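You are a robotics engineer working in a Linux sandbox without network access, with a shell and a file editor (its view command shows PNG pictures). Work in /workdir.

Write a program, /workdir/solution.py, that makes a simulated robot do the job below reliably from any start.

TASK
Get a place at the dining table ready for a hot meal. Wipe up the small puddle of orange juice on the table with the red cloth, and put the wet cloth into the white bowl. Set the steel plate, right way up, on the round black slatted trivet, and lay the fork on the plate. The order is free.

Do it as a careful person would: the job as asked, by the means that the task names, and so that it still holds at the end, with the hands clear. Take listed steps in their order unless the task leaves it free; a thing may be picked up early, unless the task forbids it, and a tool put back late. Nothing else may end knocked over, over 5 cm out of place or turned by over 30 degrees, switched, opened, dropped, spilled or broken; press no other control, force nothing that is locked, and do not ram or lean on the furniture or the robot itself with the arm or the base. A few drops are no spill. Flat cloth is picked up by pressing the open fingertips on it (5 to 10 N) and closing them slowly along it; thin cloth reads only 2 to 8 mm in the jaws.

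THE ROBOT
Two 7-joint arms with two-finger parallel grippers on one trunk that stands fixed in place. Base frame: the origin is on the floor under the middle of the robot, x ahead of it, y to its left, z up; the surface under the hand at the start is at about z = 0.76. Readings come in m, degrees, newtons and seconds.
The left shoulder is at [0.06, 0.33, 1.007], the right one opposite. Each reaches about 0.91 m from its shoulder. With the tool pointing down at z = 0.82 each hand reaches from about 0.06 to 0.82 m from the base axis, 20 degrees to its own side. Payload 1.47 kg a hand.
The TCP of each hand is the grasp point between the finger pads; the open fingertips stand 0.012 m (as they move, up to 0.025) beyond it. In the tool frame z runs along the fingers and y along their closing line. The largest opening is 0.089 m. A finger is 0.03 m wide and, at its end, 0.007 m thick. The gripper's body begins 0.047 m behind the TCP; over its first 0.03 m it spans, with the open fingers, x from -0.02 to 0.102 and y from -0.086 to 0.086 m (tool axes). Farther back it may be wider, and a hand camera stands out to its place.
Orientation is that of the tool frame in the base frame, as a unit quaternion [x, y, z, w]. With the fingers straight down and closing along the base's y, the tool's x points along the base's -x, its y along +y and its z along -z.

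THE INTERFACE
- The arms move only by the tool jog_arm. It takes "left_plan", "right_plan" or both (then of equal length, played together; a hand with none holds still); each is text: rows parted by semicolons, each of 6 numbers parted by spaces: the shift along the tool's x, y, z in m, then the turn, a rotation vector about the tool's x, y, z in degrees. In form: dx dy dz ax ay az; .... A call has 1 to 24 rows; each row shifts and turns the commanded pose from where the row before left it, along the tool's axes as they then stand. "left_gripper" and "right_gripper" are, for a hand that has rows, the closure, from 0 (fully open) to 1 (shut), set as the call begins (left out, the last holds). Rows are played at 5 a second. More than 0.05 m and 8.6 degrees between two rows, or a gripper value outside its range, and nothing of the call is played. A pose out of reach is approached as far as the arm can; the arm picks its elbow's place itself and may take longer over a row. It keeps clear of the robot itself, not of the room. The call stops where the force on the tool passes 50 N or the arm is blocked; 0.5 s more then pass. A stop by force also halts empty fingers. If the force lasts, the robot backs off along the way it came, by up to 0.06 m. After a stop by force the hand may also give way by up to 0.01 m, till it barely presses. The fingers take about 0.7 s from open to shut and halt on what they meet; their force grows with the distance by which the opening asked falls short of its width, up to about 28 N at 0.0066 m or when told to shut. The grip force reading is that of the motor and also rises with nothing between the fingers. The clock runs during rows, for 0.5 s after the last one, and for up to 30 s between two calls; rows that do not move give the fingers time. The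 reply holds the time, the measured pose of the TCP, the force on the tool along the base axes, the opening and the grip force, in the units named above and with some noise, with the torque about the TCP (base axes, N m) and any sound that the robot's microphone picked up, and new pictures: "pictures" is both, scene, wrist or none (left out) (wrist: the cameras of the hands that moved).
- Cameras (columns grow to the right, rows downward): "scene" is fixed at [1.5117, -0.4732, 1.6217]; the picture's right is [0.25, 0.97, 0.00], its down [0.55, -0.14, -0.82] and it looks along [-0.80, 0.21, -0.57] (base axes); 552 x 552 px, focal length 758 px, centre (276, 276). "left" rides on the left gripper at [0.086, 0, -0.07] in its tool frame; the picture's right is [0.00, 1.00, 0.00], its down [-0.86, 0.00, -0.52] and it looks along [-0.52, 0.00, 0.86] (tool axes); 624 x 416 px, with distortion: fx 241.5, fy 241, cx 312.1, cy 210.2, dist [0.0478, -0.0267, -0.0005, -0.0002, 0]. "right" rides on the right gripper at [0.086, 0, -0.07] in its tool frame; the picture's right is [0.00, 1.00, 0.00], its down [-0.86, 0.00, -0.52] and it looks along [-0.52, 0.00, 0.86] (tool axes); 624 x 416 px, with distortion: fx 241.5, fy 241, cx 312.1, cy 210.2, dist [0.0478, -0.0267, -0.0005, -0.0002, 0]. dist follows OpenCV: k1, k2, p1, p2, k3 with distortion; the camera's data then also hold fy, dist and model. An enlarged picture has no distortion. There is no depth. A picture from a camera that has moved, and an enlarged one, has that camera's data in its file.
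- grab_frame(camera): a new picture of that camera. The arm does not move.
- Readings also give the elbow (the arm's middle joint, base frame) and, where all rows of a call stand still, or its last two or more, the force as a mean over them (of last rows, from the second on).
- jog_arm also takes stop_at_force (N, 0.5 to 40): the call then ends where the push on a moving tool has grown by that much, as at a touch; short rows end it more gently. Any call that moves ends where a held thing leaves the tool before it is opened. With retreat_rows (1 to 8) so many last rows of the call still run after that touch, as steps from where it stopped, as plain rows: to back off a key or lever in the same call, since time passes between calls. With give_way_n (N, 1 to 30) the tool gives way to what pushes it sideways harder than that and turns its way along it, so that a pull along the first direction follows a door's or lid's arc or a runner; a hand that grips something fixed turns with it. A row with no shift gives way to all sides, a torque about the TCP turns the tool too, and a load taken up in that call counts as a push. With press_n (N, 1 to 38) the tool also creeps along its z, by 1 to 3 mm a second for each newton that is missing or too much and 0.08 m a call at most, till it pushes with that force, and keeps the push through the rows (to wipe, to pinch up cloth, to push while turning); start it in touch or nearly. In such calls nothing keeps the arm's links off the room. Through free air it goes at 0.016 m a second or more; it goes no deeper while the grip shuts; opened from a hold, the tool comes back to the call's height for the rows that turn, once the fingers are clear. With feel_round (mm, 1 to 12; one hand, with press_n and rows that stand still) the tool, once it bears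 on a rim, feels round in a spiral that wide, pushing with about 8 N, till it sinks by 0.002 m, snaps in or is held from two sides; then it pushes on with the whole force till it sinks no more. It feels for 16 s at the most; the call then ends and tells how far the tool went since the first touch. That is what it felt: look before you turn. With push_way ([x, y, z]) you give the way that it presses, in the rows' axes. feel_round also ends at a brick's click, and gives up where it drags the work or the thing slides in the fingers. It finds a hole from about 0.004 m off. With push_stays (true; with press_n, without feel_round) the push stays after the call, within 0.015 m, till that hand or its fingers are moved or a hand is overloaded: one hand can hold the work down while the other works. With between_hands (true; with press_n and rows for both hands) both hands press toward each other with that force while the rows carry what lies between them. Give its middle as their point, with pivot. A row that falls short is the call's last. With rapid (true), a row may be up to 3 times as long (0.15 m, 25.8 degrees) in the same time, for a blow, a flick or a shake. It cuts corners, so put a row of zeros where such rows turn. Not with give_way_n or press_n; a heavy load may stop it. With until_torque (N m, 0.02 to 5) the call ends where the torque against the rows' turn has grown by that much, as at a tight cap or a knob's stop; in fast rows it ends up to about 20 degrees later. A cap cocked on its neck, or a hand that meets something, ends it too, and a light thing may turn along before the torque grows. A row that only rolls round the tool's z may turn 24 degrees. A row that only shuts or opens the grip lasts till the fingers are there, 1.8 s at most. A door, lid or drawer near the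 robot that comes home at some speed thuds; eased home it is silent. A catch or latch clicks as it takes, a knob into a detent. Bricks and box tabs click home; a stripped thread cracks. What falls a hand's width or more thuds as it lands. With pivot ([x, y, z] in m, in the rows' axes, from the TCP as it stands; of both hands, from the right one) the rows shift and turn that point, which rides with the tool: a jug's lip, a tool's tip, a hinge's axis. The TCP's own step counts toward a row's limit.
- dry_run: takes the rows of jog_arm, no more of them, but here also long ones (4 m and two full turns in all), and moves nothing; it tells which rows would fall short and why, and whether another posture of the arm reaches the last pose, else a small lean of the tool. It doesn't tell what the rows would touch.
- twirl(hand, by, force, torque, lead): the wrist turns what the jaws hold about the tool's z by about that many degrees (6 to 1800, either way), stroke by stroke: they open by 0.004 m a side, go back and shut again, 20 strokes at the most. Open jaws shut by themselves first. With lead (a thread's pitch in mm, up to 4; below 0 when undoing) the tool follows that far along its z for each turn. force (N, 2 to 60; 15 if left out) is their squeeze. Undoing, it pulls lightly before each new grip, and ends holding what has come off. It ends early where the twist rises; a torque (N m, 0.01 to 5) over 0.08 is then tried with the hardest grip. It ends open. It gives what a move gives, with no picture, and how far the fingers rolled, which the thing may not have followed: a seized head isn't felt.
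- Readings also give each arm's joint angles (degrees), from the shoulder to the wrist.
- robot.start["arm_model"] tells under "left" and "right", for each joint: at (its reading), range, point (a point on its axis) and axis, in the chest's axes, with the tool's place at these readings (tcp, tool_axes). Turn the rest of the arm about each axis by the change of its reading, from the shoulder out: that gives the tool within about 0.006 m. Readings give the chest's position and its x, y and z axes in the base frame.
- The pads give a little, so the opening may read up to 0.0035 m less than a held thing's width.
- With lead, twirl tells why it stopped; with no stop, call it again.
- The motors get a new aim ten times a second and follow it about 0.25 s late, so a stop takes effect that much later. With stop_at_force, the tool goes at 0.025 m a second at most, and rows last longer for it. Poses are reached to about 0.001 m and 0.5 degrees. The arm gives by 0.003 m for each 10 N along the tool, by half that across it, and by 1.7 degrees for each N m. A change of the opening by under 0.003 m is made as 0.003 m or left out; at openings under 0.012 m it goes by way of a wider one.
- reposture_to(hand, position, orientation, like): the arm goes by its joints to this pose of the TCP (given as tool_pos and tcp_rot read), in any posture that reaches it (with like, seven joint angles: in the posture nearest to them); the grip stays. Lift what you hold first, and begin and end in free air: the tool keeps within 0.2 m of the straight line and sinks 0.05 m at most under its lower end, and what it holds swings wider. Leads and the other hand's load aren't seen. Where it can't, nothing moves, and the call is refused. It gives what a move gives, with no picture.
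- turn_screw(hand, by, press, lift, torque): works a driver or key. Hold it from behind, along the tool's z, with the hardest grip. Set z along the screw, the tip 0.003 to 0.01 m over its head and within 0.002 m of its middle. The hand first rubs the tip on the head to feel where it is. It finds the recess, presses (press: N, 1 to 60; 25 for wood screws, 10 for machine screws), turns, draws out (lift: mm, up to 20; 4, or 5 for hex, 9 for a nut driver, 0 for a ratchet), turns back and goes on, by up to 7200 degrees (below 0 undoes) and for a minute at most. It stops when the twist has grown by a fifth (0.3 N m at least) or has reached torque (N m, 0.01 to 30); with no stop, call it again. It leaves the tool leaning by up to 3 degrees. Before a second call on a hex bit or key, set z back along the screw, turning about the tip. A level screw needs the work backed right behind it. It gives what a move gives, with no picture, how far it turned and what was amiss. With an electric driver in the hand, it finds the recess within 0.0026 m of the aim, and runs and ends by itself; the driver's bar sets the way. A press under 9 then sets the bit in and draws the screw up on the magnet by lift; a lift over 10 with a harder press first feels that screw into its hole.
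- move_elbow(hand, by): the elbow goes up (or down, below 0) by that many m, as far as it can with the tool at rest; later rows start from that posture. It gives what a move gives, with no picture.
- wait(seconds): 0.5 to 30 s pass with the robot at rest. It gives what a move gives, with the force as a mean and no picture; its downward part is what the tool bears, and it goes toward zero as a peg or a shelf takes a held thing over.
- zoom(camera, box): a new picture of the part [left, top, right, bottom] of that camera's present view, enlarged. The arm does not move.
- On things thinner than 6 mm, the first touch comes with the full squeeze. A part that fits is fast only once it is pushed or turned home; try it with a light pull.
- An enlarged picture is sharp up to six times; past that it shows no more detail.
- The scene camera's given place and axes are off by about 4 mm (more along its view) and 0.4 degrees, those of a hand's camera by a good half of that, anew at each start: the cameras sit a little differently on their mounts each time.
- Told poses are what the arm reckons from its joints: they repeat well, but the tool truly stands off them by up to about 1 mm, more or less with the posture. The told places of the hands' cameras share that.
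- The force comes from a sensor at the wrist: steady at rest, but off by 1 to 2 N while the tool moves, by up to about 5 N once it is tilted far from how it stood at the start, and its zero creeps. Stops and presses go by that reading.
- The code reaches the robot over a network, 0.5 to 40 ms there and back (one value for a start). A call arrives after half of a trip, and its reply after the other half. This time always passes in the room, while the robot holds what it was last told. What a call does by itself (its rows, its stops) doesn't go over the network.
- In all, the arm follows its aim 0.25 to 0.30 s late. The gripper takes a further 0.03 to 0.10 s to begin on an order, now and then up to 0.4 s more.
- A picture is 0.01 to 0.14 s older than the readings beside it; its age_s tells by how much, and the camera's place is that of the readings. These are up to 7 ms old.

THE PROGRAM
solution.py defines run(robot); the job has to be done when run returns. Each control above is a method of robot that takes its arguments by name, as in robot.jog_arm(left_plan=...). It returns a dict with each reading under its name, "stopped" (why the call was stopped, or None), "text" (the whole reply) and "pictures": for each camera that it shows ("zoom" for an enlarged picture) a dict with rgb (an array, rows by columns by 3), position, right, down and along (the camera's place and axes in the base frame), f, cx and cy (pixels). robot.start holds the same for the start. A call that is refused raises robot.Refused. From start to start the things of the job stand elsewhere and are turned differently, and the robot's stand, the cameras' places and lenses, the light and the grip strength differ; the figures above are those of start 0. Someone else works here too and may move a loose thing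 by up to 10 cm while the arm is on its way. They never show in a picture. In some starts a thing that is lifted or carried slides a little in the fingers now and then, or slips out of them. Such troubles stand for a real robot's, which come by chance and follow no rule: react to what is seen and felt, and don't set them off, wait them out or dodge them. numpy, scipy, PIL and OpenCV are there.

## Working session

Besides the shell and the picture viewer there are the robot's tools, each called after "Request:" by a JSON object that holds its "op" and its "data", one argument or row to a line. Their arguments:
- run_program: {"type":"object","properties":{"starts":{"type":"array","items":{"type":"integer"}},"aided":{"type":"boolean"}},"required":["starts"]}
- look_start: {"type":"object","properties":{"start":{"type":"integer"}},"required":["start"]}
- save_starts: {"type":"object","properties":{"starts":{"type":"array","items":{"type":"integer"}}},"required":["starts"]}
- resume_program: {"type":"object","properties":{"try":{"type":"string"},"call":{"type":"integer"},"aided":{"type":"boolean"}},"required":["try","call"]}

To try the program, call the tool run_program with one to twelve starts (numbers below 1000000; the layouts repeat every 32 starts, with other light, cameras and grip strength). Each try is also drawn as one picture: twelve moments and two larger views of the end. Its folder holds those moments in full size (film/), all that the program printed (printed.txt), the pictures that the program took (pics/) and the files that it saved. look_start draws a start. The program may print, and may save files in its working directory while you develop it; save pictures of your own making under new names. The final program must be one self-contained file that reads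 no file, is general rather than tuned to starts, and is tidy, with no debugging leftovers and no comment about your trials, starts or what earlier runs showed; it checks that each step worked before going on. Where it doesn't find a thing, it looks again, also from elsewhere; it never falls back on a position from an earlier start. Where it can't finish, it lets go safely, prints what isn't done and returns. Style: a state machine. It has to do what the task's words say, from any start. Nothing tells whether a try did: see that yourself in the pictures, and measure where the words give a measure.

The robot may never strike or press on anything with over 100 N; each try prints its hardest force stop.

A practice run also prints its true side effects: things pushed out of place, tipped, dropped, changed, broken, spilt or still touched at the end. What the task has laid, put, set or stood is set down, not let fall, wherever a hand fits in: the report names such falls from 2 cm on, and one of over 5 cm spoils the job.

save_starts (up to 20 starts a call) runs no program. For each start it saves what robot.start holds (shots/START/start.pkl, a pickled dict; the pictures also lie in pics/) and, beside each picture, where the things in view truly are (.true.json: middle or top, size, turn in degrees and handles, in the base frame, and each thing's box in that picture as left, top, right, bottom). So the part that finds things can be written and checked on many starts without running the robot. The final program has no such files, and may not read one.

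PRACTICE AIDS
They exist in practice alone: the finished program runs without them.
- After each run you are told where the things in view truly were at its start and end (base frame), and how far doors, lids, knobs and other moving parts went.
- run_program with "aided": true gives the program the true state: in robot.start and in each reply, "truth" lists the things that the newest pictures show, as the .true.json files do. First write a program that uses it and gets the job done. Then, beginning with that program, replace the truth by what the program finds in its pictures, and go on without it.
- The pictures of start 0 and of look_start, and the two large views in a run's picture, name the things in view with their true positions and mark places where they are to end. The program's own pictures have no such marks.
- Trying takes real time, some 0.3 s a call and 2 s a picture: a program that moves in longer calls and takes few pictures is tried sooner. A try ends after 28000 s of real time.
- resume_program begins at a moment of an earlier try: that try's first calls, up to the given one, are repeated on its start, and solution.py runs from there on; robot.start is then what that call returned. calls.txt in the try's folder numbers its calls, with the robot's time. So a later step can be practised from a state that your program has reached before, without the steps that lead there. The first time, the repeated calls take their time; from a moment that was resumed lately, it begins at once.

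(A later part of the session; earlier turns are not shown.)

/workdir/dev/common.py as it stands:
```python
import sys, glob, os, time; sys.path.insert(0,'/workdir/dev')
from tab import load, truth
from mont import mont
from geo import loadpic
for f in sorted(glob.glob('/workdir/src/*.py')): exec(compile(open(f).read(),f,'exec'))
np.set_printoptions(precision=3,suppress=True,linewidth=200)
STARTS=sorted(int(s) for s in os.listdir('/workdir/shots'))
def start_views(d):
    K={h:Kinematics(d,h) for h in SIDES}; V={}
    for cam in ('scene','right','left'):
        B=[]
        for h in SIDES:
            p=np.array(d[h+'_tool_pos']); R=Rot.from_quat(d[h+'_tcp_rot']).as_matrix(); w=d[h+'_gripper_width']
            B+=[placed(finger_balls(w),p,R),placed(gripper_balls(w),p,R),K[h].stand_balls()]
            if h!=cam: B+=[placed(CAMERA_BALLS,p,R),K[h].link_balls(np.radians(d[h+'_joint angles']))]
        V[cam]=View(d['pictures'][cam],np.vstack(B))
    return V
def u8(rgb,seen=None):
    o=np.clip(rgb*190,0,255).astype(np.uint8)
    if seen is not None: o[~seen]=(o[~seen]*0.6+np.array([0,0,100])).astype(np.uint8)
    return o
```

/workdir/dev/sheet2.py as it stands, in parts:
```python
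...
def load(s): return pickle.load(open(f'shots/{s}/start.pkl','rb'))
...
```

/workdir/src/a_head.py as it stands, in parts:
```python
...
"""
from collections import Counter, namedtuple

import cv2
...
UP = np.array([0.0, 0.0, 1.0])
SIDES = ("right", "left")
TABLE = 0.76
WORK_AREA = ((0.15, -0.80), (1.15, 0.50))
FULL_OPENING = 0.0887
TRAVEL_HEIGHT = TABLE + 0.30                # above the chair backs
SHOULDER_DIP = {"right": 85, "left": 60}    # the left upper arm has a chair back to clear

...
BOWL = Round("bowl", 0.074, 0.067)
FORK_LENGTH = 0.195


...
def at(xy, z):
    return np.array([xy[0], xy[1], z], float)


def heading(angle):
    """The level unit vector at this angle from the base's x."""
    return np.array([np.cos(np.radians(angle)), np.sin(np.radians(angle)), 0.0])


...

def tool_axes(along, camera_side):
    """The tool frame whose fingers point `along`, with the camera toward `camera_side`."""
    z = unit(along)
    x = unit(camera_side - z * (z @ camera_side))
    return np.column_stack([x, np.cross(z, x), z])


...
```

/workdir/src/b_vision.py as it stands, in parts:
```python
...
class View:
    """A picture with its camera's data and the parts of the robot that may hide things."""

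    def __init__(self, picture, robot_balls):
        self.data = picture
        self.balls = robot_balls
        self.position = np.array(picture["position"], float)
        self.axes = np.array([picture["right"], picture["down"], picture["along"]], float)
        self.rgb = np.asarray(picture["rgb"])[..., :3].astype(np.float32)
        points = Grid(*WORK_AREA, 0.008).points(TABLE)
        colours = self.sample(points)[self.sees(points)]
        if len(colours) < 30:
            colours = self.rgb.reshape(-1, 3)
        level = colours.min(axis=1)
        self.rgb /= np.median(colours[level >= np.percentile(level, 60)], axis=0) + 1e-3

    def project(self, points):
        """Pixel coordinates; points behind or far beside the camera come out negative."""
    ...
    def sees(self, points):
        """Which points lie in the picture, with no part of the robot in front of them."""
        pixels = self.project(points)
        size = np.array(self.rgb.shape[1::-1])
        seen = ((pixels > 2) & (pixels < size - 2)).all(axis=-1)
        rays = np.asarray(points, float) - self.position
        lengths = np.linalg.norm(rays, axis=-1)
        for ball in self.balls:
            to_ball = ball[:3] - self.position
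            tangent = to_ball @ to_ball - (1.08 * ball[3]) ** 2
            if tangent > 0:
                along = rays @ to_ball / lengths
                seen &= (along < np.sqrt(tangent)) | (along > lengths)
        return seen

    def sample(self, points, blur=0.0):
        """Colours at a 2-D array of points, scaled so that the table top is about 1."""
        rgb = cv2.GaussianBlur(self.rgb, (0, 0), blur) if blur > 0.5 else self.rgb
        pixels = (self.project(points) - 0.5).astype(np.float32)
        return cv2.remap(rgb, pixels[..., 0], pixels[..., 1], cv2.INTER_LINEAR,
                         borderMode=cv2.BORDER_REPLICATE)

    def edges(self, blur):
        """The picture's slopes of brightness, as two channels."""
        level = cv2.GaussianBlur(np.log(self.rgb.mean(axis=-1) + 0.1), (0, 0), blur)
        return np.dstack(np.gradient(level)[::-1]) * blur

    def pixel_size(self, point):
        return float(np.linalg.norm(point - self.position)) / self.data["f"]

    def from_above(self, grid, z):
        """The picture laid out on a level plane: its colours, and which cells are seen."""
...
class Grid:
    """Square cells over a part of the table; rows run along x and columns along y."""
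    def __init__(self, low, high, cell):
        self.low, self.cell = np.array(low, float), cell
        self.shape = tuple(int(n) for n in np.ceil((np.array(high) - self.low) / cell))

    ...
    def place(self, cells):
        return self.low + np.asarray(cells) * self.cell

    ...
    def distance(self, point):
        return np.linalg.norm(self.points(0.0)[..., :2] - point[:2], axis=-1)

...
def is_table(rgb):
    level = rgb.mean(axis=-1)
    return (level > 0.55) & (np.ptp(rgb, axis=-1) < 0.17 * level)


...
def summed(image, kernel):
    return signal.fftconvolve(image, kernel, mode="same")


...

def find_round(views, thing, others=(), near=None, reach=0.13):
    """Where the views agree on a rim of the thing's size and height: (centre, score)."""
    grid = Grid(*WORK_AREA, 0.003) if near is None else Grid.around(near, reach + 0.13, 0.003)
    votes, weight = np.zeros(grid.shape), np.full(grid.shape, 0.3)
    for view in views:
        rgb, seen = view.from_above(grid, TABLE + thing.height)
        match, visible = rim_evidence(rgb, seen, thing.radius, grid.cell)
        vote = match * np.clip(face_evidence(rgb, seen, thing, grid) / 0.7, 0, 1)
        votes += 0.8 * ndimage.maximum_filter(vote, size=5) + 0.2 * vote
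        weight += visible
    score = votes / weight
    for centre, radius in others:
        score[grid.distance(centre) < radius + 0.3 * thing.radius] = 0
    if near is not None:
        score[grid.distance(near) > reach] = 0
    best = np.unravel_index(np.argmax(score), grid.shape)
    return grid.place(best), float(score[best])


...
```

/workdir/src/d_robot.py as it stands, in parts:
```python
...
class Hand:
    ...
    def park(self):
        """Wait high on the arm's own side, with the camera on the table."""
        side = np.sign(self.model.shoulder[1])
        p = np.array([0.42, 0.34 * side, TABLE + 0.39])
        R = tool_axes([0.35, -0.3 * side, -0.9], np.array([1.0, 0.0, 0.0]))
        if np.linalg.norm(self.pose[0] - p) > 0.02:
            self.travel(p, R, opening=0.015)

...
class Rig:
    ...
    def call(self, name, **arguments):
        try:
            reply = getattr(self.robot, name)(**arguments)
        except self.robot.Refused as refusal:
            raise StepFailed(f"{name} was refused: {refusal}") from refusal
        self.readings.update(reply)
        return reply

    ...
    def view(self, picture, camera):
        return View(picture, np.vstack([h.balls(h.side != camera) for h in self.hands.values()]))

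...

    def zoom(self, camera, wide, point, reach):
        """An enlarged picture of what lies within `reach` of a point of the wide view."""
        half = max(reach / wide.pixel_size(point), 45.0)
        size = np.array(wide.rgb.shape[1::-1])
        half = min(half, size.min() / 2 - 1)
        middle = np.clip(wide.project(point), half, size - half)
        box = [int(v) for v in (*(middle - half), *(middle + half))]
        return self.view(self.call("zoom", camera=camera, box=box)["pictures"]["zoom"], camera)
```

```bash
cd /workdir && git init -q . 2>/dev/null; printf 'runs\nshots\nstart*\n*.png\n*.pkl\n__pycache__\n' > .gitignore; git add -A >/dev/null 2>&1; git -c user.name=a -c user.email=a@b commit -qm wip; 
mv src/d_robot.py src/e_robot.py; rm src/b_zfit.py src/c_fork.py
python - <<'E'
s=open('src/a_head.py').read()
s=s.replace("from collections import Counter, namedtuple\n","import copy\nfrom collections import Counter, namedtuple\nfrom itertools import product\n")
s=s.replace("FORK_LENGTH = 0.195\n","PLATE_FOOT = 0.072\nFORK_LENGTH = 0.195\n")
s=s.replace("FULL_OPENING = 0.0887\n","FULL_OPENING = 0.0887\nEMPTY_GRIP = 0.0015\n")
s=s.replace('''def tool_axes(along''','''def turned(pose, pivot, rotation):
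    p, R = pose
    return pivot + rotation @ (p - pivot), rotation @ R


def moved(pose, by):
    return pose[0] + by, pose[1]


def tool_axes(along''')
open('src/a_head.py','w').write(s)

s=open('src/b_vision.py').read()
s=s.replace('''    def __init__(self, picture, robot_balls):
        self.data = picture
        self.balls = robot_balls
''','''    def __init__(self, picture, camera, robot_balls):
        self.data, self.camera = picture, camera
        self.balls, self.discs = robot_balls, []
''')
s=s.replace('''                seen &= (along < np.sqrt(tangent)) | (along > lengths)
        return seen
''','''                seen &= (along < np.sqrt(tangent)) | (along > lengths)
        for centre, radius in self.discs:
            crossing = self.position + rays * (centre[2] - self.position[2]) / rays[..., 2:]
            seen &= np.linalg.norm(crossing - centre, axis=-1) > radius
        return seen

    def past(self, centre, radius):
        """The same view, minding that a level disc hides what is behind it."""
        view = copy.copy(self)
        view.discs = self.discs + [(centre, radius)]
        return view
''')
s=s.replace('''def find_round(views, thing, others=(), near=None, reach=0.13):
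    """Where the views agree on a rim of the thing's size and height: (centre, score)."""''','''def find_round(views, thing, lift=0.0, others=(), near=None, reach=0.14):
    """Where the views agree on a rim of the thing's size and height: (its centre, a score)."""
    z = TABLE + lift + thing.height''')
s=s.replace("view.from_above(grid, TABLE + thing.height)","view.from_above(grid, z)")
s=s.replace("    return grid.place(best), float(score[best])","    return at(grid.place(best), z), float(score[best])")
open('src/b_vision.py','w').write(s)

s=open('src/e_robot.py').read()
s=s.replace('''        p = np.array([0.42, 0.34 * side, TABLE + 0.39])
        R = tool_axes([0.35, -0.3 * side, -0.9], np.array([1.0, 0.0, 0.0]))
''','''        p, inward = np.array([0.43, 0.38 * side, TABLE + 0.43]), heading(-42 * side)
        R = tool_axes(0.84 * inward - UP, inward)
''')
s=s.replace("return View(picture, np.vstack([h.balls(h.side != camera) for h in self.hands.values()]))","balls = [hand.balls(with_camera=side != camera) for side, hand in self.hands.items()]\n        return View(picture, camera, np.vstack(balls))")
s=s.replace("def zoom(self, camera, wide, point, reach):","def zoom(self, wide, point, reach):")
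s=s.replace('''        return self.view(self.call("zoom", camera=camera, box=box)["pictures"]["zoom"], camera)''','''        reply = self.call("zoom", camera=wide.camera, box=box)
        return self.view(reply["pictures"]["zoom"], wide.camera)''')
open('src/e_robot.py','w').write(s)
s=open('dev/common.py').read()
s=s.replace("View(d['pictures'][cam],np.vstack(B))","View(d['pictures'][cam],cam,np.vstack(B))")
open('dev/common.py','w').write(s)
E
cat > src/c_outline.py <<'E'


# ---------------------------------------------------------------- fitting outlines

def outline_match(view, slopes, outlines):
    """For chains of points: how well each link lies along an edge of the picture."""
    pixels = view.project(outlines) - 0.5
    middles = (0.5 * (pixels[:, 1:] + pixels[:, :-1])).astype(np.float32)
    links = np.diff(pixels[..., 0] + 1j * pixels[..., 1], axis=1)
    slope = cv2.remap(slopes, middles[..., 0], middles[..., 1], cv2.INTER_LINEAR)
    slope = (slope[..., 0] + 1j * slope[..., 1]) * np.conj(links) / (np.abs(links) + 1e-9)
    return -(slope ** 2).real / (np.abs(slope) ** 2 + 0.03 ** 2)


def fit_outline(views, outline, trials, jitter):
    """Starting from trial parameters, those at which `outline` best meets edges, and a score."""
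    random = np.random.default_rng(0)
    for blur in (0.0025, 0.0018, 0.0012, 0.0008):
        outlines = outline(trials)
        votes, weight = np.zeros(len(trials)), 0.1
        for view in views:
            seen = view.sees(outlines[0])
            seen = (seen[1:] & seen[:-1]) / (len(seen) - 1.0)
            slopes = view.edges(max(0.8, blur / view.pixel_size(outlines[0, 0])))
            votes += outline_match(view, slopes, outlines) @ seen
            weight += seen.sum()
        order = np.argsort(-votes)
        best, score = trials[order[0]], votes[order[0]] / weight
        trials = np.repeat(trials[order[:20]], 50, axis=0)
        trials[1:] += jitter * random.normal(size=trials[1:].shape)
        jitter = 0.5 * jitter
    return best, float(score)


def scattered(middle, spread, count):
    """Trial parameters round the middle ones, which come first."""
    offsets = np.random.default_rng(0).uniform(-1, 1, (count - 1, len(middle)))
    return np.vstack([middle, middle + spread * offsets])


def circle(radius, slope=(0.0, 0.0)):
    points = radius * np.array([heading(angle) for angle in range(0, 361, 5)])
    points[:, 2] = points[:, :2] @ slope
    return points


def fit_rim(views, centre, rim):
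    """The rim's centre at the given height, preferably from the hands' cameras."""
    close = [v for v in views if v.camera in SIDES and v.sees(centre + rim).mean() > 0.55]
    trials = scattered(centre, np.array([0.014, 0.014, 0.0]), 300)
    return fit_outline(close or views, lambda centres: centres[:, None] + rim, trials,
                       np.array([0.002, 0.002, 0.0]))[0]
E
cat > src/d_fork.py <<'E'


# ---------------------------------------------------------------- finding the fork

Fork = namedtuple("Fork", "centre angle")    # its underside's middle; where the tines point


def find_sticks(view):
    """The centres of straight, narrow things on the bare table about as long as the fork."""
    fine, grid = Grid(*WORK_AREA, 0.0015), Grid(*WORK_AREA, 0.003)
    rgb, seen = view.from_above(fine, TABLE + 0.006)
    ground = cv2.medianBlur(np.clip(rgb * 180, 0, 255).astype(np.uint8), 37) / 180.0
    contrast = np.abs(rgb - ground).max(axis=-1) / (ground.mean(axis=-1) + 0.05)
    usable = seen & is_table(ground)
    odd = usable * np.clip((contrast - 0.04) / 0.10, 0, 1)
    odd, usable = (cv2.resize(m.astype(np.float32), grid.shape[::-1], interpolation=cv2.INTER_AREA)
                   for m in (odd, usable))
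    clutter = np.maximum(odd, 0.5 * (1 - usable))
    x, y = (np.indices((91, 91)) - 45) * grid.cell
    score = np.zeros(grid.shape)
    for c, s, _ in map(heading, range(0, 180, 5)):
        along, across = np.abs(c * x + s * y), np.abs(c * y - s * x)
        body = (along < FORK_LENGTH / 2) * np.clip((0.0065 - across) / 0.003, 0, 1)
        halo = (along < 0.125) & (across < 0.030) & ((across > 0.018) | (along > 0.105))
        score = np.maximum(score, summed(odd, body / body.sum())
                           - summed(clutter, halo / halo.sum()))
    found = []
    while score.max() > 0.35 and len(found) < 3:
        found.append(at(grid.place(np.unravel_index(np.argmax(score), grid.shape)), TABLE))
        score[grid.distance(found[-1]) < 0.1] = 0
    return found


def fork_outlines(poses):
    """The fork's outline for an array of poses (x, y, z, angle)."""
    half = FORK_LENGTH / 2
    along = np.r_[np.linspace(half, 0.004 - half, 24), -half]
    width = np.interp(along, (-half, -0.092, -0.04, 0.012, 0.020, 0.040),
                      (0.002, 0.0055, 0.0045, 0.0025, 0.004, 0.011))
    height = np.interp(along, (-half, 0.015, 0.045, 0.065, half),
                       (0.004, 0.009, 0.003, 0.006, 0.020))
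    flat = np.r_[along + 1j * width, (along - 1j * width)[::-1]]
    flat = flat * np.exp(1j * np.radians(poses[:, 3:]))
    height = np.broadcast_to(np.r_[height, height[::-1]], flat.shape)
    return poses[:, None, :3] + np.dstack([flat.real, flat.imag, height])


def tine_evidence(view, fork):
    """How clearly evenly spaced tines show where this fork would have them."""
    along, across = np.meshgrid(np.arange(0.03, 0.12, 0.0005), np.arange(-0.035, 0.035, 0.0005))
    points = (fork.centre + 0.01 * UP + along[..., None] * heading(fork.angle)
              + across[..., None] * heading(fork.angle + 90))
    level = np.log(view.sample(points).mean(axis=-1) + 0.1)
    level = ndimage.gaussian_filter(level, (1.2, 1.5)) - ndimage.gaussian_filter(level, (5, 1.5))
    level /= np.sqrt(ndimage.uniform_filter(level ** 2, (14, 1)) + 0.03 ** 2)
    best = 0.0
    for pitch in (13, 14, 15):
        a, b, c = level[:-2 * pitch], level[pitch:-pitch], level[2 * pitch:]
        alike = np.minimum(ndimage.uniform_filter(a * b, (2 * pitch, 1)),
                           ndimage.uniform_filter(a * c, (2 * pitch, 1)))
        best = max(best, ndimage.uniform_filter1d(alike.max(axis=0), 40).max())
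    return float(best)


def fit_fork(view, near, reach):
    """The fork within `reach` of a point in a close view, told by its tines; or None."""
    jitter = np.array([0.004, 0.004, 0.0, 2.0])
    trials = scattered(np.r_[near, 0.0], np.array([reach, reach, 0.0, 180.0]), 30000)
    rough, _ = fit_outline([view], fork_outlines, trials, jitter)
    fits = [fit_outline([view], fork_outlines, scattered(rough + (0, 0, 0, flip), 5 * jitter, 4000),
                        jitter / 2) for flip in (0, 180)]
    for pose, score in sorted(fits, key=lambda fit: -fit[1]):
        fork = Fork(pose[:3], pose[3])
        if score > 0.3 and tine_evidence(view, fork) > 0.45:
            return fork
    return None
E
cat > dev/t3.py <<'E'
from common import *
import pickle
rng=np.random.default_rng(1)
for s in (5,7,8,14,21,31,15,119):
    out,T=pickle.load(open(f'/workdir/runs/010_start{s}/data.pkl','rb'))
    line=f'{s}: '
    for name,(pic,balls),c in out[1:]:
        v=View(pic,'right',balls); line+=f'\n  {name:12s}'
        for reach in (0.025,0.06,0.06,0.11,0.11):
            t0=time.time(); f=fit_fork(v,at(c[:2]+rng.uniform(-1,1,2)*reach*0.7,TABLE),reach)
            a=heading(T['fork']['yaw'])[:2]
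            if f is None: line+=' | None'
            else:
                e=f.centre[:2]-c[:2]
                line+=f' | {e@a*1e3:.0f} {(e[1]*a[0]-e[0]*a[1])*1e3:.0f} {(f.angle-T["fork"]["yaw"]+180)%360-180:.0f}'
        line+=f' t {time.time()-t0:.2f}'
    print(line)
E
python dev/t3.py | grep -v "spoon.*None | None | None | None | None"
```

```text
5: 
  fork scene   | -3 1 1 | -3 1 1 | -3 1 1 | -3 1 0 | -4 1 0 t 0.30
  fork wrist   | -2 -5 -0 | -1 -4 -0 | -1 -4 -0 | -2 -4 -0 | -1 -4 -0 t 0.32
  fork wzoom   | -5 -5 -0 | -14 -4 -0 | -6 -5 -0 | -5 -5 -0 | -5 -5 -0 t 0.32
7: 
  fork scene   | -1 -9 2 | -3 -9 1 | -1 -9 3 | -4 -10 1 | -3 -10 1 t 0.35
  fork wrist   | -1 -1 0 | -1 -1 0 | -1 -1 0 | -1 -1 0 | -1 -1 0 t 0.30
  fork wzoom   | 1 -1 1 | 1 -1 1 | 1 -1 1 | 1 -1 1 | 1 -1 1 t 0.30
8: 
  fork scene   | -6 1 -0 | -6 1 -0 | -6 1 -0 | -6 1 -0 | -7 1 -0 t 0.31
  fork wrist   | -1 -1 0 | -1 -1 0 | -1 -1 0 | -1 -1 0 | -1 -1 0 t 0.32
  fork wzoom   | -6 -1 1 | -6 -1 1 | -6 -1 1 | -6 -1 1 | -6 -1 1 t 0.28
14: 
  fork scene   | 13 -7 -0 | 13 -7 -0 | 9 -5 3 | 12 -7 -0 | 13 -7 -0 t 0.29
  fork wrist   | -2 -1 1 | -2 -1 1 | -2 -1 1 | -0 -1 1 | -2 -1 1 t 0.30
  fork wzoom   | 3 0 2 | -7 -2 -0 | 3 0 1 | -7 -3 -0 | -7 -2 -0 t 0.31
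21: 
  fork scene   | 4 12 -1 | 4 12 -1 | 4 11 -2 | 4 11 -2 | 4 12 -2 t 0.35
  fork wrist   | 0 -2 -0 | 0 -2 -0 | 0 -2 -0 | 0 -2 -0 | 1 -2 -0 t 0.41
  fork wzoom   | -2 -2 -0 | -2 -2 -0 | -2 -2 -0 | -2 -2 -0 | -2 -2 -0 t 0.29
31: 
  fork scene   | -3 -7 0 | -3 -7 0 | -3 -7 0 | -3 -7 0 | -3 -7 0 t 0.30
  fork wrist   | -0 0 -0 | -0 0 -0 | -0 0 -0 | -0 0 -0 | 0 0 -0 t 0.31
  fork wzoom   | -0 0 -0 | -1 0 -0 | -1 0 -0 | -0 0 -0 | -0 -0 -0 t 0.30
15: 
  fork scene   | 2 -3 0 | 3 -3 0 | 3 -3 0 | 3 -3 -0 | 2 -3 0 t 0.33
  fork wrist   | -1 -1 0 | -1 -1 0 | -1 -1 0 | -1 -1 0 | -1 -1 0 t 0.35
  fork wzoom   | -0 -1 -0 | -0 -1 -0 | -1 -1 -0 | -0 -1 -0 | -0 -1 -0 t 0.35
119: 
  fork scene   | -7 12 -1 | -3 10 -2 | -4 10 -2 | -7 12 -1 | -6 12 -3 t 0.28
  fork wrist   | 2 -2 -1 | 2 -1 -1 | 2 -2 -1 | 2 -2 -1 | 2 -1 -1 t 0.29
  fork wzoom   | -1 -2 -1 | -1 -1 -1 | -1 -1 -0 | -1 -2 -1 | -1 -1 -0 t 0.31bash: git: command not found
```

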